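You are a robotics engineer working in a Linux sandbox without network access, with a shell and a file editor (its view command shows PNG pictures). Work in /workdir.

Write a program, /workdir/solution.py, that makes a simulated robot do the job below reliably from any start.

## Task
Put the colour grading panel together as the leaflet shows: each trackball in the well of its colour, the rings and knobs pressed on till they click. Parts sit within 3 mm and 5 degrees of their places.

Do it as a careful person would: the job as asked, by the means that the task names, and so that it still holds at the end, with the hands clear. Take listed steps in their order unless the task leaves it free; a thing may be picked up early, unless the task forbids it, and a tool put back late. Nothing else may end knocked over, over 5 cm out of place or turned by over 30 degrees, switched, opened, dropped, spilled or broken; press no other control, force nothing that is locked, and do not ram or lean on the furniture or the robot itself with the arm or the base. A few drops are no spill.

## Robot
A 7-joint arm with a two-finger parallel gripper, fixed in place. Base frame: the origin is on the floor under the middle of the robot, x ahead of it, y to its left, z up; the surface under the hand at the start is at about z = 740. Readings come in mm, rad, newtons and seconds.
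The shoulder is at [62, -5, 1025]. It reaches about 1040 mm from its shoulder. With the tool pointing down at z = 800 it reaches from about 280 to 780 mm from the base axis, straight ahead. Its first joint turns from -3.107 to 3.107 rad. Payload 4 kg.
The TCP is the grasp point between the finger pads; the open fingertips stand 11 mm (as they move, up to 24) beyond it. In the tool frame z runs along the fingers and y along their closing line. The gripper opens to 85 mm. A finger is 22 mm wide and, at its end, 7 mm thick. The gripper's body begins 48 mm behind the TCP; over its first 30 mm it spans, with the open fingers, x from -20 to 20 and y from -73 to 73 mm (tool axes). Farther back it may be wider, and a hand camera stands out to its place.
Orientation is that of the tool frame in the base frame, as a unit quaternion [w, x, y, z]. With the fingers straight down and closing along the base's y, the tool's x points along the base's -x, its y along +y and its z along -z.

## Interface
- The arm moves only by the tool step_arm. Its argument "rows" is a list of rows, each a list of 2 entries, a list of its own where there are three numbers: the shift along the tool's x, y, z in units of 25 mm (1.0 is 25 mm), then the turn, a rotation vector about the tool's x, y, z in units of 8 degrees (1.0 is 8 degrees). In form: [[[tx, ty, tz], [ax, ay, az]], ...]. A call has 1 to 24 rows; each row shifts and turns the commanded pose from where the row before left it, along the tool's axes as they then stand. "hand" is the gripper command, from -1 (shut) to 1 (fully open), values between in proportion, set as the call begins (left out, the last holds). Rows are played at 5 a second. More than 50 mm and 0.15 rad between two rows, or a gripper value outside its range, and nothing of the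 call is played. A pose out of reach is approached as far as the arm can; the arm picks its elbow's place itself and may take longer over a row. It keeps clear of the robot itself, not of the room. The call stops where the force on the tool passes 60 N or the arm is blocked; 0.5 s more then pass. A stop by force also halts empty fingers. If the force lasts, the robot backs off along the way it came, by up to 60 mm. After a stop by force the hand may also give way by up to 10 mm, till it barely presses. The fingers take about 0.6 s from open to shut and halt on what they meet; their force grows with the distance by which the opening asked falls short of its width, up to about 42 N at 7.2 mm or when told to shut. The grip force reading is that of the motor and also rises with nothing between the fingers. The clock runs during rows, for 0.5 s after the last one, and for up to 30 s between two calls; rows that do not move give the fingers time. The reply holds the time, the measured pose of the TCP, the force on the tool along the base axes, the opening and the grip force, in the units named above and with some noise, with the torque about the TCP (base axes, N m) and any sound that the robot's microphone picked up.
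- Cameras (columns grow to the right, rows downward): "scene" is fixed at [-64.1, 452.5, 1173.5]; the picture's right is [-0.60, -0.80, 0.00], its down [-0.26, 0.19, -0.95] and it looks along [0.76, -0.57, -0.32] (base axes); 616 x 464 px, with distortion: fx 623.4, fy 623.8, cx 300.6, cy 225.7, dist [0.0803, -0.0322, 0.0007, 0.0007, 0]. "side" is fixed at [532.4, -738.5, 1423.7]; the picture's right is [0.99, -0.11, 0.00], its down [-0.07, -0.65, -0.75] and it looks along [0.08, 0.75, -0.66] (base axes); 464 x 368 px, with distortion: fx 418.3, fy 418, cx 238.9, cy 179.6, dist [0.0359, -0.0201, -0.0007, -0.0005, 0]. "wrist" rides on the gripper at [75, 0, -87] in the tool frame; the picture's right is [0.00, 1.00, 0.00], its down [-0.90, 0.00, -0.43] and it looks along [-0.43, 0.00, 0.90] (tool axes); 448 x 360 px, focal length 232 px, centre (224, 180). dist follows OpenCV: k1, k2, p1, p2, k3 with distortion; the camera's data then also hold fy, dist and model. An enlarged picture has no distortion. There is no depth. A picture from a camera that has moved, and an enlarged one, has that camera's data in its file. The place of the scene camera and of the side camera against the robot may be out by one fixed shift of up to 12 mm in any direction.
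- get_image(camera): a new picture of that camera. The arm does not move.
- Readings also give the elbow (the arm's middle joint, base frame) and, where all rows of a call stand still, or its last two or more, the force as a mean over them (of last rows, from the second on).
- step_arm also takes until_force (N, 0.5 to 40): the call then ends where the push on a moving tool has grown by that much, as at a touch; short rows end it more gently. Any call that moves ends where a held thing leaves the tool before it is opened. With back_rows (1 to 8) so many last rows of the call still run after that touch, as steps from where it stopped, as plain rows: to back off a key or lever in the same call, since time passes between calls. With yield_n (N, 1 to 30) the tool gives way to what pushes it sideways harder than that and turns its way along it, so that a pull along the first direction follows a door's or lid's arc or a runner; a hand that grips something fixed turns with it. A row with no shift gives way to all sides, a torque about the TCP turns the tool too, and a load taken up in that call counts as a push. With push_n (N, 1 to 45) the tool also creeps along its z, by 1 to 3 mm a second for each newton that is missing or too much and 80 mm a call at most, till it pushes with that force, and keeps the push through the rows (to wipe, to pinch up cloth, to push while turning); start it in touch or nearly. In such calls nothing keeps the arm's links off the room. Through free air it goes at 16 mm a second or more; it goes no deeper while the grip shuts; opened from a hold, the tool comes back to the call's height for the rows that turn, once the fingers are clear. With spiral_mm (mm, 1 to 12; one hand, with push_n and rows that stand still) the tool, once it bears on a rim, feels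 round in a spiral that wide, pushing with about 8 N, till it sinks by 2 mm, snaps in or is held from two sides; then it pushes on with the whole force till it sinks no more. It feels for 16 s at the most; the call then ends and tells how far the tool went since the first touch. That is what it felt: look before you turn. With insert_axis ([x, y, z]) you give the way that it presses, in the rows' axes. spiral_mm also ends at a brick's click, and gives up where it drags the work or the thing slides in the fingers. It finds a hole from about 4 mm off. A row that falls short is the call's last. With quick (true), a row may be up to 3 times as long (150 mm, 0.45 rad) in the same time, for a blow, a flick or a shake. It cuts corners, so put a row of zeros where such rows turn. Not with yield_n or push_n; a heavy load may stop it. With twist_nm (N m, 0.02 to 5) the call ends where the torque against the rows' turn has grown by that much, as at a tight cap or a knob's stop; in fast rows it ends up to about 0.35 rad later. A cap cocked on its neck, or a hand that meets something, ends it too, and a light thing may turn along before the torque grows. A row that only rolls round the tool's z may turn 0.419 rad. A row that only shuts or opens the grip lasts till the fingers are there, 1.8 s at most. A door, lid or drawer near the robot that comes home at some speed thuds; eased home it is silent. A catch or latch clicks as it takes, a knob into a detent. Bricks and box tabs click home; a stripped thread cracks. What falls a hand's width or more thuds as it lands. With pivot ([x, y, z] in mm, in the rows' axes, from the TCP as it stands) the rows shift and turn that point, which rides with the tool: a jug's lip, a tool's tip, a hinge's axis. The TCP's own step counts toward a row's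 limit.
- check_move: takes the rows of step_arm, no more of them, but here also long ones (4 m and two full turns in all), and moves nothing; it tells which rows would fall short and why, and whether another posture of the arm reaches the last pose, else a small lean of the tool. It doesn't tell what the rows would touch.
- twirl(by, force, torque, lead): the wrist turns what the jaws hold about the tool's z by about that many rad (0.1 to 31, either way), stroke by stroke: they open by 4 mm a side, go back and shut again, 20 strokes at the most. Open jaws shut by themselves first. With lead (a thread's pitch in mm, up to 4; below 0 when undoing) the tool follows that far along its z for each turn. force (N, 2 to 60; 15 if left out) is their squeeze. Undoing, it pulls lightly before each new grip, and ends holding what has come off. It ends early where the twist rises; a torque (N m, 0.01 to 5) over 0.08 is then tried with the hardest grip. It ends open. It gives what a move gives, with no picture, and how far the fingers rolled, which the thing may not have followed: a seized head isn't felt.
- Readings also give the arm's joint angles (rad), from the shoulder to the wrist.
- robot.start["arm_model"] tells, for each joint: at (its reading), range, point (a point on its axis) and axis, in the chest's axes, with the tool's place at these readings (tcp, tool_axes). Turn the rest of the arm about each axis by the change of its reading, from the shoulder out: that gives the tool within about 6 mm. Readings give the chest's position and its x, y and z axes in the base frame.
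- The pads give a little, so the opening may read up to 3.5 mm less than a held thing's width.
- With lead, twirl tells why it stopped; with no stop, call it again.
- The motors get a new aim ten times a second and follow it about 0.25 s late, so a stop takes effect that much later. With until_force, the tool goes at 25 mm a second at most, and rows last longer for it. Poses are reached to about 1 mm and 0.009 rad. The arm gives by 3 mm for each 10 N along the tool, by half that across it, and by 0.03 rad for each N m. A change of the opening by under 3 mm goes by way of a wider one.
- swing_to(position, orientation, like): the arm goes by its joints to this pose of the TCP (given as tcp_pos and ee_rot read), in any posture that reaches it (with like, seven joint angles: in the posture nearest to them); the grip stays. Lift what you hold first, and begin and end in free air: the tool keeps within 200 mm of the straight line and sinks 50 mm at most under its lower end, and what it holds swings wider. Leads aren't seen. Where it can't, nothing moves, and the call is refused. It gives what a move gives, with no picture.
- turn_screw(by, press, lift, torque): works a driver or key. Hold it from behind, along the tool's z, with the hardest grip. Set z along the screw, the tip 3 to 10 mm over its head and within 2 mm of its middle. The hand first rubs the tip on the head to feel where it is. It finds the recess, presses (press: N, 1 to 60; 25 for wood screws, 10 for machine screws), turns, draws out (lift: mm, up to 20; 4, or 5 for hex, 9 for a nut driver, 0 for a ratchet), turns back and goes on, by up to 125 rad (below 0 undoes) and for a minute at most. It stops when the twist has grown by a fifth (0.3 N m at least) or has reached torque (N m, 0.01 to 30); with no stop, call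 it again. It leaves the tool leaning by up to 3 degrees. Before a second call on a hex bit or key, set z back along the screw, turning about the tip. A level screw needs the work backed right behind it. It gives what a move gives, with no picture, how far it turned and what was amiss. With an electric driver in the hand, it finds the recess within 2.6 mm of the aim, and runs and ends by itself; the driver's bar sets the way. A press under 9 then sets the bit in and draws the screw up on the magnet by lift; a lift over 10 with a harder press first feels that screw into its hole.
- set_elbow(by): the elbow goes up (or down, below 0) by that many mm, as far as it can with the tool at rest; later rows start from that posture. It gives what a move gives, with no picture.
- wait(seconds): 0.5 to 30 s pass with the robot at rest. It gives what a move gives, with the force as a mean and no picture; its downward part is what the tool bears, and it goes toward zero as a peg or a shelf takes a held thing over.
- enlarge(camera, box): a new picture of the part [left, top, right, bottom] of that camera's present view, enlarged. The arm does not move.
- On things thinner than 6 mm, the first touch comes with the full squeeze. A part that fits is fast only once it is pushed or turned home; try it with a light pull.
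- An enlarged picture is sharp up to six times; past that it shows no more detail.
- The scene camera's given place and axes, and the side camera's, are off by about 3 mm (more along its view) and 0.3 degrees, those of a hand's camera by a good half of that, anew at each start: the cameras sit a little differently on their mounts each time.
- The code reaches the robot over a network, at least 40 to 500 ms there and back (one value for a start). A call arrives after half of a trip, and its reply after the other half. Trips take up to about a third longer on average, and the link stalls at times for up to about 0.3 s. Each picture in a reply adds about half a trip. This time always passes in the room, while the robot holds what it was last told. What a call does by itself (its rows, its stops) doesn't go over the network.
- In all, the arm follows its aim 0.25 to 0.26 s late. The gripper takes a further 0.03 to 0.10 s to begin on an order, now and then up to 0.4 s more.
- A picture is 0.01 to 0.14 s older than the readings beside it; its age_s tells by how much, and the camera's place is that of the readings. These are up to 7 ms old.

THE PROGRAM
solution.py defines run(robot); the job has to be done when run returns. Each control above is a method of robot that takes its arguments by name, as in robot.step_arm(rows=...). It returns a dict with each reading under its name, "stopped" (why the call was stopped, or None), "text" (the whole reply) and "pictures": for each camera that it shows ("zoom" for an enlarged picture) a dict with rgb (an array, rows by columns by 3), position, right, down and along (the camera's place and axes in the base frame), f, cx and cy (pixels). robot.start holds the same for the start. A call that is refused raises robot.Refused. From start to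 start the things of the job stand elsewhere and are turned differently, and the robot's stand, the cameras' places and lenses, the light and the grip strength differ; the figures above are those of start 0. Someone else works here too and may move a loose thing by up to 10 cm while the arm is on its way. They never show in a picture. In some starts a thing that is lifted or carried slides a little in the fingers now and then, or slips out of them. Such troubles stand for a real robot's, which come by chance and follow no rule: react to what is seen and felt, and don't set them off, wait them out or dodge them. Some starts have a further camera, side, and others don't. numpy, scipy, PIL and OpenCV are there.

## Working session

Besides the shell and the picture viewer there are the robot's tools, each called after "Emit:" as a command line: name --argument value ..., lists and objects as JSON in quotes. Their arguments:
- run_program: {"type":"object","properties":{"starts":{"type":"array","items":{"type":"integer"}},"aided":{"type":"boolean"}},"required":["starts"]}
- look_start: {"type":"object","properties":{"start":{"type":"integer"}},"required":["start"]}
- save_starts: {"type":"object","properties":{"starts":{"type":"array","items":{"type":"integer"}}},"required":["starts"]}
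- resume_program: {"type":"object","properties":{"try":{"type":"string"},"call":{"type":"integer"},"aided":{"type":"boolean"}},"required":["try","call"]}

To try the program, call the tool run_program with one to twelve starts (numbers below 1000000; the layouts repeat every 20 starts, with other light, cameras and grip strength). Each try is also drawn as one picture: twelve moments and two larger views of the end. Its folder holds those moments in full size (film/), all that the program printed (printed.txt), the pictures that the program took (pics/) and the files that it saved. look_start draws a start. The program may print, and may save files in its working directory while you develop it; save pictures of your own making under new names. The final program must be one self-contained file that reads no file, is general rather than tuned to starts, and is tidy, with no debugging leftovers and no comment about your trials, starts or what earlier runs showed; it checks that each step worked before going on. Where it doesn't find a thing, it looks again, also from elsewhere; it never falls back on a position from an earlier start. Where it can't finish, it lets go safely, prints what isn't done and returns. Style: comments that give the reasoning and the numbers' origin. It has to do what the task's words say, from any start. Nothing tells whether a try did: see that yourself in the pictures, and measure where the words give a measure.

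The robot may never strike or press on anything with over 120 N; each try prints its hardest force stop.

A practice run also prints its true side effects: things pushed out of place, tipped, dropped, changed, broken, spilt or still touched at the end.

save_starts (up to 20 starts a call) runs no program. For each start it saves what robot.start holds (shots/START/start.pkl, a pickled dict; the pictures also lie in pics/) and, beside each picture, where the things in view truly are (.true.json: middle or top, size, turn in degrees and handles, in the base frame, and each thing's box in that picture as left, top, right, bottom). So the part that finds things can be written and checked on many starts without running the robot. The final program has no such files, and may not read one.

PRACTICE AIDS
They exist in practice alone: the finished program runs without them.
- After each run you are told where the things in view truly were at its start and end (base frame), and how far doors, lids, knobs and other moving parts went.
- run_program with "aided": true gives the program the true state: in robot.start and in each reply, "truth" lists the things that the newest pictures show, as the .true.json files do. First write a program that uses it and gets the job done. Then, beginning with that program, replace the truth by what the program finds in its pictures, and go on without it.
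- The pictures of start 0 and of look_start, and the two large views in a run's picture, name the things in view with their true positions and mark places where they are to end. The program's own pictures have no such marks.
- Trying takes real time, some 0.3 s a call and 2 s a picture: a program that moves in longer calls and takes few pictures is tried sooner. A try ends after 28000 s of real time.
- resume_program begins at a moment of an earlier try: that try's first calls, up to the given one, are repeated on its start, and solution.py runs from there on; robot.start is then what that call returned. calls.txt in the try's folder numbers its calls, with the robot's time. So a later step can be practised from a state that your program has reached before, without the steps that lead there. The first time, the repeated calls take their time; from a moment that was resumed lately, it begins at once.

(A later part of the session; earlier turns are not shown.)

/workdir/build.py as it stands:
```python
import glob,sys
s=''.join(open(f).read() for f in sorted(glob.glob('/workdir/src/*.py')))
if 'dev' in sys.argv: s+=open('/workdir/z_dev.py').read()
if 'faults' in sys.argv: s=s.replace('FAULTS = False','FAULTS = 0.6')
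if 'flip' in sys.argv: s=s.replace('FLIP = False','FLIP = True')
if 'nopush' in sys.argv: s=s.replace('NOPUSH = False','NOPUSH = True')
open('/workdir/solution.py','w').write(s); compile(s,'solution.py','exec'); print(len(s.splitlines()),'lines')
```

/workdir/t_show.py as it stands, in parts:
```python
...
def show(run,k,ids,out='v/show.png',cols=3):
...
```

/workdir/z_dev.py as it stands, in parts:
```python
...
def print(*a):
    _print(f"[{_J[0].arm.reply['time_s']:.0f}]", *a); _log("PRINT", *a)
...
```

Emit:
run_program --starts '[23,24,33,37,41,43,50,56]'

```text
start 23: the program ran to its end; ended at 641 s after 342 calls; force stops 0; side effects: none; picture: runs/028_start23/film.png
truly, at the start (base frame, mm): blue trackball middle [431.0, 170.0, 769.0], turned 107.0 degrees; green trackball middle [369.0, -16.0, 758.0], turned -118.0 degrees; red trackball middle [463.0, 23.0, 769.0], turned 10.0 degrees; trackball ring middle [667.0, -336.0, 758.0], turned -3.0 degrees; trackball ring middle [410.0, -241.0, 758.0], turned 88.0 degrees; trackball ring middle [541.0, -372.0, 757.0], turned -16.0 degrees; panel knob middle [698.0, -34.0, 749.0], turned -87.0 degrees; panel knob middle [429.0, -351.0, 760.0], turned -126.0 degrees; panel knob middle [549.0, 95.0, 760.0], turned -91.0 degrees; panel knob middle [598.0, -390.0, 750.0], turned -5.0 degrees; grading panel middle [585.0, -70.0, 771.0], turned -90.0 degrees; panel parts board middle [540.0, -70.0, 761.0], turned -90.0 degrees
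truly, at the end (base frame, mm): blue trackball middle [555.0, 15.0, 784.0], turned 76.0 degrees; green trackball middle [555.0, -70.0, 784.0], turned -128.0 degrees; red trackball middle [555.0, -155.0, 784.0], turned -11.0 degrees; trackball ring middle [555.0, -155.0, 786.0], turned 32.0 degrees; trackball ring middle [555.0, 15.0, 786.0], turned 121.0 degrees; trackball ring middle [555.0, -70.0, 786.0], turned 63.0 degrees; panel knob middle [627.0, -175.0, 790.0], turned -96.0 degrees; panel knob middle [627.0, -35.0, 790.0], turned -86.0 degrees; panel knob middle [627.0, 35.0, 790.0], turned -161.0 degrees; panel knob middle [627.0, -105.0, 790.0], turned 14.0 degrees; grading panel middle [585.0, -70.0, 771.0], turned -90.0 degrees; panel parts board middle [540.0, -70.0, 761.0], turned -90.0 degrees; grading panel leaflet middle [887.0, -114.0, 873.0], turned -90.0 degrees
[184] Trying again: the ring slipped out.
[242] Trying again: the ring slipped out.
[382] Trying again: the knob slipped out.
[499] Trying again: the knob slipped out.
[592] Trying again: the knob slipped out.
[634] The panel is together.

start 24: the program ran to its end; ended at 627 s after 319 calls; force stops 0; side effects: none; picture: runs/028_start24/film.png
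truly, at the start (base frame, mm): blue trackball middle [777.0, 161.0, 769.0], turned -161.0 degrees; green trackball middle [569.0, 154.0, 769.0], turned -44.0 degrees; red trackball middle [475.0, 129.0, 758.0], turned -34.0 degrees; trackball ring middle [519.0, -206.0, 758.0], turned 133.0 degrees; trackball ring middle [647.0, -281.0, 758.0], turned -154.0 degrees; trackball ring middle [537.0, -92.0, 758.0], turned 156.0 degrees; panel knob middle [547.0, 213.0, 760.0], turned 42.0 degrees; panel knob middle [486.0, 37.0, 750.0], turned 94.0 degrees; panel knob middle [554.0, -298.0, 760.0], turned 170.0 degrees; panel knob middle [481.0, -295.0, 749.0], turned -23.0 degrees; panel parts board middle [640.0, -20.0, 761.0], turned -90.0 degrees; grading panel middle [685.0, -20.0, 771.0], turned -90.0 degrees
truly, at the end (base frame, mm): blue trackball middle [655.0, 66.0, 784.0], turned -148.0 degrees; green trackball middle [655.0, -20.0, 784.0], turned -63.0 degrees; red trackball middle [655.0, -105.0, 784.0], turned -54.0 degrees; trackball ring middle [655.0, -20.0, 786.0], turned 153.0 degrees; trackball ring middle [655.0, -105.0, 786.0], turned -120.0 degrees; trackball ring middle [655.0, 65.0, 786.0], turned 177.0 degrees; panel knob middle [727.0, 85.0, 790.0], turned 113.0 degrees; panel knob middle [727.0, -125.0, 790.0], turned 170.0 degrees; panel knob middle [727.0, 15.0, 790.0], turned -159.0 degrees; panel knob middle [727.0, -55.0, 790.0], turned 4.0 degrees; grading panel middle [685.0, -20.0, 771.0], turned -90.0 degrees; panel parts board middle [640.0, -20.0, 761.0], turned -90.0 degrees; grading panel leaflet middle [957.0, -35.0, 873.0], turned -82.0 degrees
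[258] Trying again: the ring slipped out.
[322] Trying again: the knob slipped out.
[414] Trying again: the knob slipped out.
[481] Trying again: the knob slipped out.
[619] The panel is together.

start 33: the program ran to its end; ended at 728 s after 350 calls; force stops 0; side effects: panel knob on the floor; picture: runs/028_start33/film.png
truly, at the start (base frame, mm): blue trackball middle [681.0, 199.0, 769.0], turned -178.0 degrees; green trackball middle [555.0, 80.0, 769.0], turned 149.0 degrees; red trackball middle [505.0, 242.0, 769.0], turned -48.0 degrees; trackball ring middle [523.0, -143.0, 758.0], turned 122.0 degrees; trackball ring middle [525.0, -49.0, 758.0], turned -50.0 degrees; trackball ring middle [714.0, -278.0, 755.0], turned -129.0 degrees; panel knob middle [514.0, -214.0, 760.0], turned 29.0 degrees; panel knob middle [532.0, 25.0, 760.0], turned -149.0 degrees; panel knob middle [815.0, 137.0, 749.0], turned -81.0 degrees; panel knob middle [476.0, 91.0, 750.0], turned -97.0 degrees; panel parts board middle [640.0, 30.0, 761.0], turned -90.0 degrees; grading panel middle [685.0, 30.0, 771.0], turned -90.0 degrees
truly, at the end (base frame, mm): blue trackball middle [654.0, 115.0, 784.0], turned 131.0 degrees; green trackball middle [654.0, 31.0, 784.0], turned 139.0 degrees; red trackball middle [654.0, -55.0, 784.0], turned -80.0 degrees; trackball ring middle [655.0, 115.0, 786.0], turned 152.0 degrees; trackball ring middle [655.0, -55.0, 786.0], turned -37.0 degrees; trackball ring middle [655.0, 30.0, 786.0], turned -98.0 degrees; panel knob middle [727.0, 65.0, 790.0], turned 59.0 degrees; panel knob middle [727.0, 135.0, 790.0], turned -138.0 degrees; panel knob middle [727.0, -5.0, 790.0], turned 23.0 degrees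; panel knob middle [352.0, 23.0, 9.0], turned -41.0 degrees; grading panel middle [685.0, 30.0, 771.0], turned -90.0 degrees; panel parts board middle [640.0, 30.0, 761.0], turned -90.0 degrees; grading panel leaflet middle [981.0, 48.0, 873.0], turned -98.0 degrees
[174] Trying again: the ring slipped out.
[302] Trying again: the knob slipped out.
[391] Trying again: the knob slipped out.
[531] Trying again: the knob slipped out.
[694] Giving up: no knob is to be seen.
[724] Not done: knob.

start 37: the program ran to its end; ended at 508 s after 301 calls; force stops 0; side effects: none; picture: runs/028_start37/film.png
truly, at the start (base frame, mm): blue trackball middle [547.0, 76.0, 769.0], turned -120.0 degrees; green trackball middle [676.0, 103.0, 769.0], turned -14.0 degrees; red trackball middle [478.0, 123.0, 769.0], turned -2.0 degrees; trackball ring middle [513.0, -408.0, 758.0], turned 89.0 degrees; trackball ring middle [446.0, -320.0, 757.0], turned 50.0 degrees; trackball ring middle [745.0, -384.0, 754.0], turned 33.0 degrees; panel knob middle [471.0, 68.0, 760.0], turned 3.0 degrees; panel knob middle [755.0, -9.0, 749.0], turned 70.0 degrees; panel knob middle [425.0, -204.0, 749.0], turned 0.0 degrees; panel knob middle [431.0, -112.0, 750.0], turned -82.0 degrees; grading panel middle [635.0, -170.0, 771.0], turned -90.0 degrees; panel parts board middle [590.0, -170.0, 761.0], turned -90.0 degrees
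truly, at the end (base frame, mm): blue trackball middle [606.0, -85.0, 784.0], turned -160.0 degrees; green trackball middle [605.0, -170.0, 784.0], turned -43.0 degrees; red trackball middle [605.0, -255.0, 784.0], turned -52.0 degrees; trackball ring middle [605.0, -255.0, 786.0], turned 115.0 degrees; trackball ring middle [605.0, -170.0, 786.0], turned 81.0 degrees; trackball ring middle [605.0, -85.0, 786.0], turned 21.0 degrees; panel knob middle [677.0, -205.0, 790.0], turned -27.0 degrees; panel knob middle [677.0, -65.0, 790.0], turned 16.0 degrees; panel knob middle [677.0, -135.0, 790.0], turned 10.0 degrees; panel knob middle [677.0, -275.0, 790.0], turned -165.0 degrees; grading panel middle [635.0, -170.0, 771.0], turned -90.0 degrees; panel parts board middle [590.0, -170.0, 761.0], turned -90.0 degrees; grading panel leaflet middle [923.0, -273.0, 873.0], turned -90.0 degrees
[168] Trying again: the ring slipped out.
[224] Trying again: the ring slipped out.
[319] Trying again: the knob slipped out.
[404] Trying again: the knob slipped out.
[504] The panel is together.

start 41: the program ran to its end; ended at 455 s after 273 calls; force stops 0; side effects: none; picture: runs/028_start41/film.png
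truly, at the start (base frame, mm): blue trackball middle [679.0, 203.0, 769.0], turned 20.0 degrees; green trackball middle [585.0, 291.0, 769.0], turned 157.0 degrees; red trackball middle [717.0, 292.0, 769.0], turned 7.0 degrees; trackball ring middle [558.0, -266.0, 758.0], turned -127.0 degrees; trackball ring middle [528.0, -141.0, 758.0], turned -65.0 degrees; trackball ring middle [709.0, -212.0, 758.0], turned -174.0 degrees; panel knob middle [648.0, -191.0, 760.0], turned -30.0 degrees; panel knob middle [800.0, 27.0, 749.0], turned 112.0 degrees; panel knob middle [481.0, -17.0, 749.0], turned 10.0 degrees; panel knob middle [474.0, -212.0, 749.0], turned 13.0 degrees
truly, at the end (base frame, mm): blue trackball middle [655.0, 115.0, 784.0], turned -30.0 degrees; green trackball middle [655.0, 30.0, 784.0], turned 125.0 degrees; red trackball middle [655.0, -55.0, 784.0], turned -13.0 degrees; trackball ring middle [655.0, -55.0, 786.0], turned -98.0 degrees; trackball ring middle [655.0, 115.0, 786.0], turned -35.0 degrees; trackball ring middle [655.0, 30.0, 786.0], turned -155.0 degrees; panel knob middle [727.0, -5.0, 790.0], turned -10.0 degrees; panel knob middle [727.0, 135.0, 790.0], turned 122.0 degrees; panel knob middle [727.0, 65.0, 790.0], turned 17.0 degrees; panel knob middle [727.0, -75.0, 790.0], turned 41.0 degrees; grading panel middle [685.0, 30.0, 771.0], turned -90.0 degrees; panel parts board middle [640.0, 30.0, 761.0], turned -90.0 degrees; grading panel leaflet middle [968.0, 93.0, 873.0], turned -85.0 degrees
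[214] Trying again: the ring slipped out.
[408] Trying again: the knob slipped out.
[450] The panel is together.

start 43: the program ran to its end; ended at 457 s after 269 calls; force stops 0; side effects: none; picture: runs/028_start43/film.png
truly, at the start (base frame, mm): blue trackball middle [431.0, 170.0, 769.0], turned 107.0 degrees; green trackball middle [369.0, -16.0, 758.0], turned -118.0 degrees; red trackball middle [463.0, 23.0, 769.0], turned 10.0 degrees; trackball ring middle [667.0, -336.0, 758.0], turned -3.0 degrees; trackball ring middle [410.0, -241.0, 758.0], turned 88.0 degrees; trackball ring middle [541.0, -373.0, 757.0], turned -16.0 degrees; panel knob middle [698.0, -34.0, 749.0], turned -87.0 degrees; panel knob middle [429.0, -351.0, 760.0], turned -127.0 degrees; panel knob middle [549.0, 95.0, 760.0], turned -91.0 degrees; panel knob middle [598.0, -390.0, 750.0], turned -5.0 degrees; grading panel middle [585.0, -70.0, 771.0], turned -90.0 degrees; panel parts board middle [540.0, -70.0, 761.0], turned -90.0 degrees
truly, at the end (base frame, mm): blue trackball middle [555.0, 15.0, 784.0], turned 87.0 degrees; green trackball middle [555.0, -70.0, 784.0], turned -128.0 degrees; red trackball middle [555.0, -155.0, 784.0], turned -10.0 degrees; trackball ring middle [555.0, -70.0, 786.0], turned 57.0 degrees; trackball ring middle [555.0, 15.0, 786.0], turned 125.0 degrees; trackball ring middle [555.0, -155.0, 786.0], turned 53.0 degrees; panel knob middle [627.0, -105.0, 790.0], turned -114.0 degrees; panel knob middle [627.0, -35.0, 790.0], turned -86.0 degrees; panel knob middle [627.0, 35.0, 790.0], turned -161.0 degrees; panel knob middle [627.0, -175.0, 790.0], turned 2.0 degrees; grading panel middle [585.0, -70.0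, 771.0], turned -90.0 degrees; panel parts board middle [540.0, -70.0, 761.0], turned -90.0 degrees; grading panel leaflet middle [887.0, -115.0, 873.0], turned -90.0 degrees
[300] Trying again: the knob slipped out.
[453] The panel is together.

start 50: the program ran to its end; ended at 466 s after 290 calls; force stops 0; side effects: none; picture: runs/028_start50/film.png
truly, at the start (base frame, mm): blue trackball middle [712.0, -87.0, 758.0], turned -71.0 degrees; green trackball middle [667.0, 75.0, 769.0], turned -31.0 degrees; red trackball middle [402.0, -18.0, 769.0], turned 90.0 degrees; trackball ring middle [618.0, -424.0, 757.0], turned 141.0 degrees; trackball ring middle [380.0, -326.0, 753.0], turned 13.0 degrees; trackball ring middle [662.0, -328.0, 758.0], turned 173.0 degrees; panel knob middle [379.0, 51.0, 750.0], turned 89.0 degrees; panel knob middle [500.0, 56.0, 760.0], turned -118.0 degrees; panel knob middle [462.0, -273.0, 760.0], turned 80.0 degrees; panel knob middle [717.0, -34.0, 749.0], turned -33.0 degrees
truly, at the end (base frame, mm): blue trackball middle [555.0, -35.0, 784.0], turned -41.0 degrees; green trackball middle [555.0, -119.0, 784.0], turned -104.0 degrees; red trackball middle [555.0, -205.0, 784.0], turned 71.0 degrees; trackball ring middle [555.0, -205.0, 786.0], turned 128.0 degrees; trackball ring middle [555.0, -120.0, 786.0], turned 7.0 degrees; trackball ring middle [555.0, -35.0, 786.0], turned -126.0 degrees; panel knob middle [627.0, -225.0, 790.0], turned -79.0 degrees; panel knob middle [627.0, -15.0, 790.0], turned -118.0 degrees; panel knob middle [627.0, -85.0, 790.0], turned 99.0 degrees; panel knob middle [627.0, -155.0, 790.0], turned -46.0 degrees; grading panel middle [585.0,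 -120.0, 771.0], turned -90.0 degrees; panel parts board middle [540.0, -120.0, 761.0], turned -90.0 degrees; grading panel leaflet middle [866.0, -146.0, 873.0], turned -95.0 degrees
[178] Trying again: the ring slipped out.
[262] Trying again: the knob slipped out.
[429] Trying again: the fingers missed the knob.
[464] The panel is together.

start 56: the program ran to its end; ended at 641 s after 298 calls; force stops 0; side effects: panel knob on the floor; picture: runs/028_start56/film.png
truly, at the start (base frame, mm): blue trackball middle [731.0, 246.0, 769.0], turned -73.0 degrees; green trackball middle [619.0, 260.0, 769.0], turned -56.0 degrees; red trackball middle [580.0, -62.0, 769.0], turned 35.0 degrees; trackball ring middle [577.0, -305.0, 758.0], turned -142.0 degrees; trackball ring middle [699.0, -291.0, 758.0], turned 61.0 degrees; trackball ring middle [845.0, -270.0, 754.0], turned 4.0 degrees; panel knob middle [511.0, -49.0, 749.0], turned 160.0 degrees; panel knob middle [523.0, 126.0, 749.0], turned 155.0 degrees; panel knob middle [527.0, -214.0, 749.0], turned 128.0 degrees; panel knob middle [520.0, 166.0, 749.0], turned -155.0 degrees
truly, at the end (base frame, mm): blue trackball middle [705.0, 66.0, 784.0], turned -153.0 degrees; green trackball middle [705.0, -20.0, 784.0], turned -86.0 degrees; red trackball middle [705.0, -104.0, 784.0], turned 32.0 degrees; trackball ring middle [705.0, 65.0, 786.0], turned -102.0 degrees; trackball ring middle [705.0, -20.0, 786.0], turned 57.0 degrees; trackball ring middle [705.0, -105.0, 786.0], turned 5.0 degrees; panel knob middle [777.0, 15.0, 790.0], turned 130.0 degrees; panel knob middle [777.0, 85.0, 790.0], turned 124.0 degrees; panel knob middle [221.0, -262.0, 9.0], turned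 83.0 degrees; panel knob middle [777.0, -55.0, 790.0], turned -175.0 degrees; grading panel middle [735.0, -20.0, 771.0], turned -90.0 degrees; panel parts board middle [690.0, -20.0, 761.0], turned -90.0 degrees; grading panel leaflet middle [1032.0, 56.0, 873.0], turned -110.0 degrees
[182] Trying again: the fingers missed the ring.
[214] Trying again: the ring slipped out.
[273] Trying again: the ring slipped out.
[436] Trying again: the knob slipped out.
[602] Giving up: no knob is to be seen.
[636] Not done: knob.
```

```bash
cd /workdir && ls && python build.py && awk 'length>120' solution.py | head && wc solution.py && grep -n -i "debug\|trial\|z_dev\|pickle\|open(" solution.py | head -20
```

```text
base.py
build.py
cal.pkl
collect.py
dev.py
e1.py
e2.py
e3.py
e4.py
e5.py
e6.py
e7.py
lay.py
mont.py
pics
rep.py
runs
shots
solution.py
src
start0
t_bore.py
t_cal.py
t_close.py
t_col.py
t_dbg.py
t_dbg2.py
t_end.py
t_end2.py
t_fallen.py
t_find.py
t_fing.py
t_flip.py
t_geom.py
t_hint.py
t_k.py
t_look.py
t_lying.py
t_lying2.py
t_lying3.py
t_moves.py
t_plan.py
t_prof.py
t_rest.py
t_shift.py
t_show.py
t_slant.py
t_snap.py
t_spir.py
t_trk.py
t_trk2.py
t_two.py
t_two2.py
t_up.py
v
vis.py
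z_dev.py
1612 lines
 1612 10639 82162 solution.py
```

```bash
cd /workdir && tail -30 runs/028_start33/log.txt | cut -c1-220; echo ------; tail -30 runs/028_start56/log.txt | cut -c1-220
```

```text
  #334 t688 step_ 8 {'hand': 1.0} [  35.3 -291.5  247.3] y-25 l15 F[ 0.3 -0.7  0.2] w85.5  
  #335 pic 84
  #336 t691 step_ 10 {'hand': 1.0} [ 37.3  29.5 244. ] y-25 l15 F[ 0.6 -0.2 -0.1] w85.5  
  #337 pic 85
  #338 t694 step_ 9 {'hand': 1.0} [  4.6 322.8 238.7] y0 l20 F[-0.3  0.6 -0.4] w85.5  
  #339 pic 86
loose 
PRINT Giving up: no knob is to be seen.
  #340 t724 step_ 10 {'hand': 1.0} [-50.1  -6.  200.9] y3 l10 F[1.1 0.6 0. ] w85.5  
  #341 pic 87
track [-0.2 -0.4 -0. ] -0.02 s1.00
  #342 pic 88
is_home True
  #343 pic 89
is_home True
  #344 pic 90
is_home True
  #345 pic 91
is_home True
  #346 pic 92
is_home True
  #347 pic 93
is_home True
  #348 pic 94
is_home True
  #349 pic 95
is_home True
  #350 pic 96
is_home True
PRINT Not done: knob.
------
  #282 t595 step_ 8 {'hand': 1.0} [  15.4 -280.6  240.7] y-25 l20 F[0.1 0.2 1.4] w85.2  
  #283 pic 69
  #284 t599 step_ 9 {'hand': 1.0} [ 35.7  31.2 245.7] y-25 l15 F[ 0.4 -0.9  0.1] w85.2  
  #285 pic 70
  #286 t602 step_ 10 {'hand': 1.0} [-26.7 382.4 218.6] y-25 l30 F[ 0.3  0.7 -0.7] w85.2  
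  #287 pic 71
loose 
PRINT Giving up: no knob is to be seen.
  #288 t636 step_ 11 {'hand': 1.0} [-50.    2.9 201.5] y-1 l10 F[-0.3  0.1  0.1] w85.2  
  #289 pic 72
track [-0.2 -0.5 -0. ] 0.04 s1.00
  #290 pic 73
is_home True
  #291 pic 74
is_home True
  #292 pic 75
is_home True
  #293 pic 76
is_home True
  #294 pic 77
is_home True
  #295 pic 78
is_home True
  #296 pic 79
is_home True
  #297 pic 80
is_home True
  #298 pic 81
is_home True
PRINT Not done: knob.
```

View /workdir/start0/pics/000_scene.png

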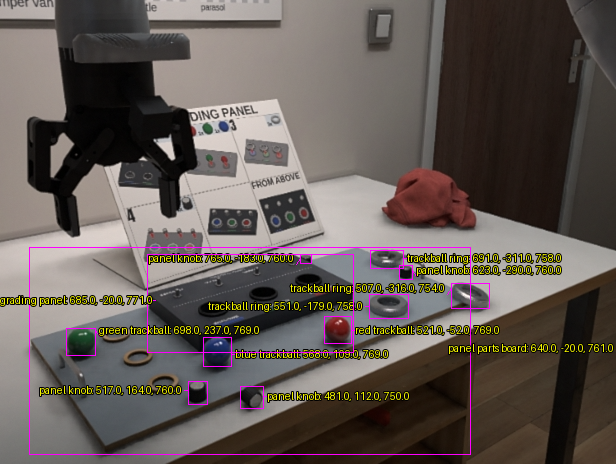

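View /workdir/start0/pics/000_wrist.png

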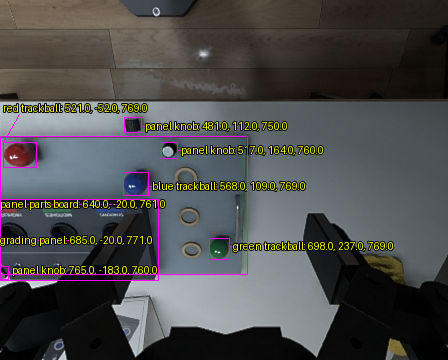

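```bash
cd /workdir; ls runs | head -80; ls v | head -100
```

```text
002_start4
003_start4
004_start0
004_start5
005_start0
006_start0
007_start0
008_start4
009_start4
010_start12
010_start16
010_start2
010_start3
011_start0
011_start1
011_start10
011_start13
011_start14
011_start15
011_start17
011_start18
011_start5
011_start6
011_start7
011_start8
012_start1
012_start7
013_start0
013_start10
013_start12
013_start13
013_start15
013_start16
013_start17
013_start2
013_start3
013_start4
013_start5
013_start9
014_start11
014_start19
015_start21
015_start22
015_start27
015_start29
015_start32
015_start38
016_start22
016_start23
016_start25
016_start30
016_start32
016_start35
017_start40
017_start43
017_start44
017_start45
017_start46
017_start48
017_start50
017_start53
017_start54
017_start55
017_start56
017_start57
018_start61
018_start62
018_start63
018_start64
018_start67
018_start69
018_start71
018_start72
018_start73
018_start75
018_start78
018_start79
019_start12
019_start17
019_start2
a.png
b.png
fallen.pkl
final_candidate.py
good_014.py
good_018.py
good_020.py
lying.pkl
lying_res.pkl
parts0.pkl
parts1.pkl
parts10.pkl
parts12.pkl
parts13.pkl
parts14.pkl
parts15.pkl
parts16.pkl
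parts17.pkl
parts18.pkl
parts2.pkl
parts3.pkl
parts5.pkl
parts6.pkl
parts7.pkl
parts8.pkl
s22.png
s35.png
scene0.png
scene1.png
scene2.png
scene3.png
show.png
side0.png
side1.png
src_v1
src_v2
src_v3
src_v4
src_v5
src_v6
src_v7
src_v8
wrist0.png
wrist1.png
```

```bash
cd /workdir && for r in 004_start0 005_start0 006_start0 007_start0 013_start0; do echo $r; ls runs/$r runs/$r/pics | head -40 | tr '\n' ' '; echo; done; cat runs/007_start0/printed.txt | head -60
```

```text
004_start0
runs/004_start0: calls.txt film film.png h0.pkl h0.png h1.pkl h1.png pics printed.txt solution.py  runs/004_start0/pics: 000_scene.json 000_scene.png 000_side.json 000_side.png 000_wrist.json 000_wrist.png 004_wrist.json 004_wrist.png 005_zoom.json 005_zoom.png 007_wrist.json 007_wrist.png 008_zoom.json 008_zoom.png 011_wrist.json 011_wrist.png 
005_start0
runs/005_start0: calls.txt closed.pkl closed.png closed2.pkl closed2.png film film.png h0.pkl h0.png h1.pkl h1.png log.txt pics printed.txt side2.pkl side2.png solution.py  runs/005_start0/pics: 000_scene.json 000_scene.png 000_side.json 000_side.png 000_wrist.json 000_wrist.png 017_wrist.json 017_wrist.png 018_zoom.json 018_zoom.png 020_wrist.json 020_wrist.png 021_zoom.json 021_zoom.png 025_wrist.json 025_wrist.png 028_wrist.json 028_wrist.png 029_side.json 029_side.png 
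006_start0
runs/006_start0: ballheld.pkl ballheld.png ballin.pkl ballin.png ballin2.pkl ballin2.png calls.txt film film.png handle.pkl handle.png knobheld.pkl knobheld.png knobon.pkl knobon.png knobon2.pkl knobon2.png knobon3.pkl knobon3.png knobover.pkl knobover.png log.txt panel.pkl panel.png pics printed.txt ringheld.pkl ringheld.png ringon.pkl ringon.png ringon2.pkl ringon2.png ringon3.pkl ringon3.png solution.py  runs/006_start0/pics: 000_scene.json 000_scene.png 
007_start0
runs/007_start0: calls.txt film film.png log.txt pics printed.txt shaftlow.pkl shaftlow.png shaftlow2.pkl shaftlow2.png solution.py thr0.pkl thr0.png thr1.pkl thr1.png thr2.pkl thr2.png thr3.pkl thr3.png thr4.pkl thr4.png thr5.pkl thr5.png top0.pkl top0.png top1.pkl top1.png top2.pkl top2.png top3.pkl top3.png top4.pkl top4.png top5.pkl top5.png welllow.pkl welllow.png  runs/007_start0/pics: 
013_start0
runs/013_start0: calls.txt data.pkl film film.png log.txt pics printed.txt solution.py  runs/013_start0/pics: 000_scene.json 000_scene.png 000_side.json 000_side.png 000_wrist.json 000_wrist.png 003_zoom.json 003_zoom.png 006_zoom.json 006_zoom.png 008_zoom.json 008_zoom.png 011_zoom.json 011_zoom.png 013_zoom.json 013_zoom.png 016_zoom.json 016_zoom.png 018_zoom.json 018_zoom.png 021_zoom.json 021_zoom.png 023_zoom.json 023_zoom.png 026_zoom.json 026_zoom.png 028_zoom.json 028_zoom.png 031_zoom.json 
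```

```bash
cd /workdir && sed -n 1,420p solution.py
```

```text
"""Put the colour grading panel together: trackballs, then rings, then knobs, as the leaflet shows.

All measuring is done with the hand camera, by fitting wire models of the panel and the parts to the
edges in enlarged pictures. For each part a grip is chosen that leaves the hand room both where the
part lies and where it goes; a fallen knob is stood up first. A ball counts as done when its colour
shows in its well, a ring or knob when it has clicked at the right depth. After any trouble the hand
is emptied and the part is looked for anew.

Lengths are in mm, forces in N and angles in degrees, but rotation vectors in radians.
"""
import itertools
import re
from collections import namedtuple
from contextlib import suppress
from dataclasses import dataclass, field, replace
from functools import cached_property, lru_cache

import cv2
import numpy as np
from scipy import ndimage
from scipy.spatial.transform import Rotation

UP = np.array([0.0, 0.0, 1.0])
COLOURS = ("red", "green", "blue")


# ---------------------------------------------------------------- geometry

def vec(*values):
    return np.array(values, float)


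def unit(v):
    return v / np.maximum(np.linalg.norm(v, axis=-1, keepdims=True), 1e-9)


def turn(rotvec):
    return Rotation.from_rotvec(rotvec).as_matrix()


def turn_of(matrix):
    return Rotation.from_matrix(matrix).as_rotvec()


def about_z(degrees):
    return turn(np.multiply.outer(np.radians(degrees), UP))


def tipped(tilt, toward):
    """The unit vector that leans from the vertical by `tilt`, toward this heading."""
    return about_z(toward) @ turn(vec(0, np.radians(tilt), 0)) @ UP


def dot(a, b):
    return (a * b).sum(-1)


def length(v):
    return np.linalg.norm(v, axis=-1)


def angle(a, b):
    return np.degrees(np.arccos(np.clip(dot(unit(a), unit(b)), -1, 1)))


def wrap(degrees):
    return (degrees + 180) % 360 - 180


def heading(v):
    return np.degrees(np.arctan2(v[..., 1], v[..., 0]))


def yaw_of(axes):
    """The tool's heading, taken from its closing line, which stays near level at any lean."""
    return heading(np.cross(UP, axes[..., 1]))


def tilt_to(axis):
    """The shortest rotation that takes the vertical to this axis, or to each of several."""
    across = unit(np.cross(UP, axis) + [1e-8, 0, 0])
    return turn(across * np.arccos(np.clip(axis[..., 2:], -1, 1)))


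def frame(z, y):
    """Axes with this z, and their y as near to this one as can be."""
    x = unit(np.cross(y, z))
    return np.stack([x, np.cross(z, x), z], 1)


def corner(a, b):
    """The distance from a solid's edge, given the distances from the two faces that meet there."""
    return np.hypot(np.maximum(a, 0), np.maximum(b, 0)) + np.minimum(np.maximum(a, b), 0)


def spokes(count):
    """Level unit vectors, evenly spread."""
    turns = np.arange(count) * 2 * np.pi / count
    return np.stack([np.cos(turns), np.sin(turns), np.zeros(count)], 1)


def attitude(yaw, lean=0.0):
    """Tool axes: fingers down, the camera toward `yaw`, the fingertips swung by `lean` that way."""
    return about_z(yaw) @ turn(vec(0, -np.radians(lean), 0)) @ np.diag([1.0, -1.0, -1.0])


def tip_reach(opening):
    """How far the fingertips stand beyond the TCP.

    The pads swing on 57 mm parallelogram links; the offsets make this 10.5 mm when open
    and 24.4 mm when shut, the range that the robot's description gives.
    """
    return np.sqrt(57.15 ** 2 - (opening / 2 - 4.9) ** 2) - 32.5


class Trouble(Exception):
    """A step did not go as planned; the caller may look again and retry."""


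class Hopeless(Trouble):
    """Trying again would not help."""


# ---------------------------------------------------------------- the arm

STILL = [[0, 0, 0], [0, 0, 0]]


class Arm:
    """Moves in base coordinates. Rows add to the commanded pose, so that pose is tracked as `aim`."""

    def __init__(self, robot):
        self.robot = robot
        # Whether the last catch that was heard took, and whether any has ever come undone.
        self.caught = self.popped = False
        self.read(robot.start)
        self.resume()
        model = robot.start["arm_model"]
        joints = np.array(model["point"])
        self.shoulder = joints[1] + robot.start["chest position"]
        self.upper, self.fore = length(joints[3] - joints[1]), length(joints[5] - joints[3])
        self.hand = length(model["tcp"] - joints[5])

    def call(self, control, **arguments):
        try:
            return getattr(self.robot, control)(**arguments)
        except self.robot.Refused as refusal:
            raise Trouble(f"{control} was refused ({refusal})") from None

    def read(self, reply):
        self.reply = reply
        self.pos = vec(*reply["tcp_pos"])
        self.axes = Rotation.from_quat(np.roll(reply["ee_rot"], -1)).as_matrix()
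        self.opening = reply["gripper_width"]
        for sound in re.findall("snap|click|pop", str(reply.get("heard"))):
            self.caught = sound != "pop"
            self.popped |= sound == "pop"

    def resume(self):
        """After a stop the robot goes on from where it is."""
        self.aim, self.aim_axes = self.pos.copy(), self.axes.copy()

    def bearing(self, point):
        return heading(point - self.shoulder)

    def ease(self, pos, axes):
        """How far the elbow-up posture is inside its limits at this pose; below 0 it is outside.

        The unit is 30 mm of stretch or 15 degrees of a wrist joint; the bounds lie a little inside the
        joints' ranges. The wrist is also kept from straightening, where joints 5 and 7 would spin.
        """
        arm = pos - self.hand * axes[..., 2] - self.shoulder
        span, side = length(arm), unit(np.cross(UP, arm))
        cosine = np.clip((self.fore ** 2 + span ** 2 - self.upper ** 2) / (2 * self.fore * span), -1, 1)[..., None]
        forearm = cosine * unit(arm) + np.sqrt(1 - cosine ** 2) * np.cross(side, unit(arm))
        hinge, bend = np.cross(forearm, axes[..., 2]), angle(forearm, axes[..., 2])
        stretch = np.minimum(self.upper + self.fore - 8 - span, span - 258)
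        wrist = np.min([bend - 10, 112 - bend, 110 - angle(hinge, side), 155 - angle(hinge, -axes[..., 1])], 0)
        return np.minimum(stretch / 30, wrist / 15)

    def swing(self, pos, axes):
        """Go to a pose in free air by the joints, ending elbow up with the wrist joints mid-range."""
        like = [float(np.radians(self.bearing(pos))), 0.5, 0, 1.4, 0, 1.2, 0]
        quat = np.roll(Rotation.from_matrix(axes).as_quat(), 1)
        self.read(self.call("swing_to", position=pos.tolist(), orientation=quat.tolist(), like=like))
        self.resume()

    def way(self, start, end, step):
        """Positions and axes from start to end. The yaw goes the way round that keeps joint 7 off its stop."""
        (p0, r0), (p1, r1) = start, end
        yaw0, yaw1 = (self.bearing(p) + wrap(yaw_of(r) - self.bearing(p)) for p, r in (start, end))
        rest = turn_of(r0.T @ about_z(yaw0 - yaw1) @ r1)
        # A row may turn by 0.15 rad at most.
        count = int(np.ceil(max(1, length(p1 - p0) / step, (np.radians(abs(yaw1 - yaw0)) + length(rest)) / 0.14)))
        shares = np.arange(1, count + 1) / count
        return p0 + np.outer(shares, p1 - p0), about_z(shares * (yaw1 - yaw0)) @ r0 @ turn(np.outer(shares, rest))

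    def follow(self, *legs, rest=0, opening=None, **options):
        """Play legs of (position, axes, mm per row). Returns False if the arm stopped on the way."""
        poses = [(self.aim, self.aim_axes)]
        for pos, axes, step in legs:
            poses += zip(*self.way(poses[-1], (pos, axes), step))
        poses += [poses[-1]] * rest
        # step_arm counts in units of 25 mm and 8 degrees, and takes 24 rows a call.
        rows = [[(r0.T @ (p1 - p0) / 25).tolist(), (np.degrees(turn_of(r0.T @ r1)) / 8).tolist()]
                for (p0, r0), (p1, r1) in zip(poses, poses[1:])]
        if opening is not None:
            options["hand"] = float(np.clip(opening / 42.5 - 1, -1, 1))
        for first in range(0, len(rows), 24):
            self.read(self.call("step_arm", rows=rows[first:first + 24], **options))
            if self.reply["stopped"] or "out of reach" in self.reply["text"]:
                self.resume()
                if "on the row's line" in str(self.reply["stopped"]):
                    (start, _), (end, self.aim_axes) = poses[0], poses[-1]
                    self.aim = start + unit(end - start) * dot(self.pos - start, unit(end - start))
                return False
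        self.aim, self.aim_axes = poses[-1]
        if length(poses[-1][0] - poses[0][0]) > 40:
            # The true commanded pose drifts from the tracked one. Friction errors average out
            # over long moves, so a share of what is left after each is put down to drift.
            self.aim = self.aim + 0.4 * (self.pos - self.aim)
            self.aim_axes = turn(0.5 * turn_of(self.axes @ self.aim_axes.T)) @ self.aim_axes
        return True

    def shift(self, by, step, **options):
        return self.follow((self.aim + by, self.aim_axes, step), **options)

    def grip(self, opening):
        self.follow(rest=2, opening=opening)

    def lower(self, goal, point, heights, force):
        """Bring the tool's `point` down over `goal`, height by height. Returns False at a touch.

        Joint friction holds the tool up to 2 mm to one side, and to the same side for as long as it
        keeps sinking. So each stage takes out most of what the one before has left. Below height 0
        a touch is due, and short rows make it gentle.
        """
        for height in heights:
            miss = goal + height * UP - self.pos - self.axes @ point
            if not self.shift(miss * [0.8, 0.8, 1], 5 if height >= 0 else 1.5, until_force=force):
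                return False
        return True

    def settle(self, goal):
        """Nudge the TCP to within 0.8 mm of `goal`, about the best the arm does, unless something is in the way."""
        for _ in range(3):
            if length(goal - self.pos) < 0.8 or not self.shift(0.75 * (goal - self.pos), 3, until_force=4):
                return

    def feel(self, push):
        """Press down and feel round till the held part sinks in; the spiral finds a hole from 4 mm off."""
        down = (self.aim_axes.T @ -UP).tolist()
        self.read(self.call("step_arm", rows=[STILL] * 3, push_n=push, spiral_mm=4, insert_axis=down))
        self.resume()


# ---------------------------------------------------------------- pictures

# A run of edge points of a model. `image` names what shows the edge best; `sign` is 1 where that
# image rises toward `outward`, -1 where it falls and 0 where it may do either (bare metal).
Stroke = namedtuple("Stroke", "image sign points outward along seen")


class Picture:
    """A picture with its camera. `fix` is a shift and a turn of the camera in its own axes."""

    def __init__(self, data, fix):
        self.data = data
        self.size = vec(*data["rgb"].shape[1::-1])
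        self.given_axes = turn(turn_of(np.stack([data["right"], data["down"], data["along"]], 1)))
        self.hidden = np.zeros(data["rgb"].shape[:2], np.float32)
        self.fields = {}
        self.adjust(fix)

    def adjust(self, fix):
        self.eye = self.data["position"] + self.given_axes @ fix[:3]
        self.axes = self.given_axes @ turn(fix[3:])

    @cached_property
    def images(self):
        """Log colour, which turns light and shade into offsets, and what is derived from it.

        The 10 keeps the grain of black in check. A tint is the lead of one channel over both others.
        """
        log = np.log(self.data["rgb"].astype(np.float32) + 10)
        log -= np.median((log - log.mean(2, keepdims=True))[::4, ::4], axis=(0, 1))
        tints = {name: log[..., i] - np.delete(log, i, 2).max(2) for i, name in enumerate(COLOURS)}
        return {"colour": log, "grey": log.mean(2), "vivid": log.max(2) - log.min(2), **tints}

    def project(self, points):
        seen = (points - self.eye) @ self.axes
        return self.data["f"] * seen[..., :2] / np.maximum(seen[..., 2:], 1.0) + [self.data["cx"], self.data["cy"]]

    def scale(self, point):
        """Pixels per mm at this point."""
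        return self.data["f"] / max((point - self.eye) @ self.axes[:, 2], 1.0)

    @staticmethod
    def sample(image, pixels):
        grid = (pixels.reshape(-1, pixels.shape[-2], 2) - 0.5).astype(np.float32)
        values = cv2.remap(image, grid, None, cv2.INTER_LINEAR, borderMode=cv2.BORDER_REPLICATE)
        return values.reshape(pixels.shape[:-1] + image.shape[2:])

    def shows(self, pixels):
        """Which pixels lie inside the picture and are not hidden."""
        inside = ((pixels > 2) & (pixels < self.size - 2)).all(-1)
        return inside & (self.sample(self.hidden, pixels) < 0.5)

    def hide(self, solids):
        """Mark what these convex solids, each given by points on it, cover."""
        for points in solids:
            hull = cv2.convexHull(np.clip(self.project(points), -9000, 9000).astype(np.int32))
            cv2.fillConvexPoly(self.hidden, hull, 1.0)

    def flatten(self, name, grid):
        """An image as seen from straight above on a level grid of points, and where that is valid."""
        pixels = self.project(grid)
        coarse = np.linalg.norm(grid[0, 1] - grid[0, 0]) * self.scale(grid.mean((0, 1)))
        image = cv2.GaussianBlur(self.images[name], (0, 0), 0.4 * np.clip(coarse, 1, 8))
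        return self.sample(image, pixels), self.shows(pixels)

    def normals(self, stroke):
        """The pixels of a stroke, and the unit normals there that point to its outward side."""
        pixels = self.project(stroke.points)
        normal = unit(self.project(stroke.points + 0.1 * stroke.along) - pixels)[..., ::-1] * [1, -1]
        side = dot(self.project(stroke.points + 0.1 * stroke.outward) - pixels, normal)
        return pixels, normal * np.where(side < 0, -1, 1)[..., None]

    def agreement(self, strokes, blur):
        """How well the picture's edges run along the strokes (1 at best), for one pose or many."""
        total = count = 0
        for stroke in strokes:
            key = stroke.image, blur
            if key not in self.fields:
                self.fields[key] = directions(self.images[stroke.image], blur, FAINT[stroke.image] / blur)
            pixels, normal = self.normals(stroke)
            gx, gy, cos2, sin2 = np.moveaxis(self.sample(self.fields[key], pixels), -1, 0)
            nx, ny = np.moveaxis(normal, -1, 0)
            fit = stroke.sign * (gx * nx + gy * ny) if stroke.sign else cos2 * (nx**2 - ny**2) + 2 * sin2 * nx * ny
            # What is out of sight counts as a poor match, so that half a thing cannot win.
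            total = total + (stroke.seen * np.where(self.shows(pixels), fit, 0.25)).sum(-1)
            count = count + stroke.seen.sum(-1)
        return total / np.maximum(count, 1)

    def edges(self, stroke, reach):
        """The strongest edge within `reach` px across the stroke: pixels, normals and weights."""
        pixels, normals = self.normals(stroke)
        steps = np.arange(-np.ceil(reach) - 1, np.ceil(reach) + 1.1, 0.5)
        lines = pixels[:, None] + steps[:, None] * normals[:, None]
        along = normals[:, None, ::-1] * [1, -1]
        values = sum(self.sample(self.images[stroke.image], lines + k * along) for k in (-1, 0, 1)) / 3
        slope = ndimage.gaussian_filter1d(values.reshape(*lines.shape[:2], -1), 1.6, 1, 1, mode="nearest")
        slope = stroke.sign * slope.mean(2) if stroke.sign else np.sqrt((slope ** 2).mean(2))
        peak = (slope[:, 1:-1] > slope[:, :-2]) & (slope[:, 1:-1] >= slope[:, 2:])
        best = 1 + np.argmax(peak * slope[:, 1:-1] * np.exp(-0.5 * (steps[1:-1] / reach) ** 2), 1)
        low, mid, high = (slope[np.arange(len(best)), best + k] for k in (-1, 0, 1))
        # A parabola through the three samples at the peak places the edge between them.
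        offset = steps[best] + 0.25 * np.clip((high - low) / np.maximum(2 * mid - low - high, 1e-9), -1, 1)
        found = pixels + offset[:, None] * normals
        weight = np.clip(mid / FAINT[stroke.image] - 0.2, 0, 1) * peak.any(1)
        return found, normals, weight * stroke.seen * self.shows(found)


# The slope per pixel under which an edge counts as faint. Bare metal can all but match the board,
# so "colour" is set just over the grain; black plastic and paint always stand out well.
FAINT = {"colour": 0.012, "grey": 0.04, "vivid": 0.03, **dict.fromkeys(COLOURS, 0.04)}


def directions(image, blur, faint):
    """Per pixel the direction of the slope, and that direction doubled, which drops its sign."""
    smooth = cv2.GaussianBlur(image, (0, 0), blur).reshape(*image.shape[:2], -1)
    gy, gx = np.gradient(smooth, axis=(0, 1))
    power = (gx ** 2 + gy ** 2).mean(2) + faint ** 2
    return np.stack([gx.mean(2) / np.sqrt(power), gy.mean(2) / np.sqrt(power),
                     (gx ** 2 - gy ** 2).mean(2) / power, (2 * gx * gy).mean(2) / power], -1).astype(np.float32)


def refine(pictures, outline, spread, reaches, near=1.0):
    """Fit a model to the edges near it. outline(x, picture) gives its strokes; x starts at zero.

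    `spread` is how far each entry of x may plausibly go. Returns x and the share of the
    outline that then lies within `near` px of an edge.
    """
    def misses(x):
        return np.concatenate([dot(picture.project(stroke.points) - found, normals)
                               for picture, seen in zip(pictures, edges)
                               for stroke, (found, normals, _) in zip(outline(x, picture), seen)])

    x = np.zeros(len(spread))
    for reach in reaches:
        edges = [[picture.edges(stroke, reach) for stroke in outline(x, picture)] for picture in pictures]
        weights = np.concatenate([weight for seen in edges for _, _, weight in seen])
        miss = misses(x)
        slopes = np.stack([(misses(x + 1e-3 * step) - miss) / 1e-3 for step in np.diag(spread)], 1)
        move = np.zeros(len(x))
        # Least squares with ever narrower Cauchy weights, so that stray edges lose their say.
        for width in reach * vec(1, 0.5, 0.3, 0.2, 0.2):
            trust = weights / (1 + ((miss + slopes @ move) / width) ** 2)
            move = -np.linalg.solve(slopes.T * trust @ slopes + np.eye(len(x)), slopes.T * trust @ miss + x / spread)
        x = x + move * spread
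    shown = sum((stroke.seen & picture.shows(picture.project(stroke.points))).sum()
                for picture in pictures for stroke in outline(x, picture))
    return x, ((np.abs(misses(x)) < near) & (weights > 0.2)).sum() / max(shown, 20)


def level_grid(centre, half, cell):
    """Points on a level square around `centre`; the first index runs along x, the second along y."""
    ticks = np.arange(-half, half + cell / 2, cell)
    return centre + np.stack([*np.meshgrid(ticks, ticks, indexing="ij"), np.zeros((len(ticks),) * 2)], -1)


def peaks(score, floor, apart, most):
    """Indices of the highest local maxima above `floor`, best first."""
    found = np.argwhere((score == ndimage.maximum_filter(score, apart)) & (score > floor))
    return [tuple(i) for i in sorted(found, key=lambda i: -score[tuple(i)])[:most]]


# ---------------------------------------------------------------- the panel

# The kit's dimensions in mm, measured from pictures. The panel's frame has its origin in the middle
```

```bash
cd /workdir && python -c "
from PIL import Image
ims=[Image.open(f'runs/007_start0/thr{i}.png').convert('RGB') for i in range(6)]
print([i.size for i in ims])
w,h=560,450
M=Image.new('RGB',(w*3,h*2))
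for k,i in enumerate(ims): M.paste(i.resize((w,h)),((k%3)*w,(k//3)*h))
M.save('v/show.png')
"
```

```text
[(448, 360), (448, 360), (448, 360), (448, 360), (448, 360), (448, 360)]
```

View /workdir/v/show.png

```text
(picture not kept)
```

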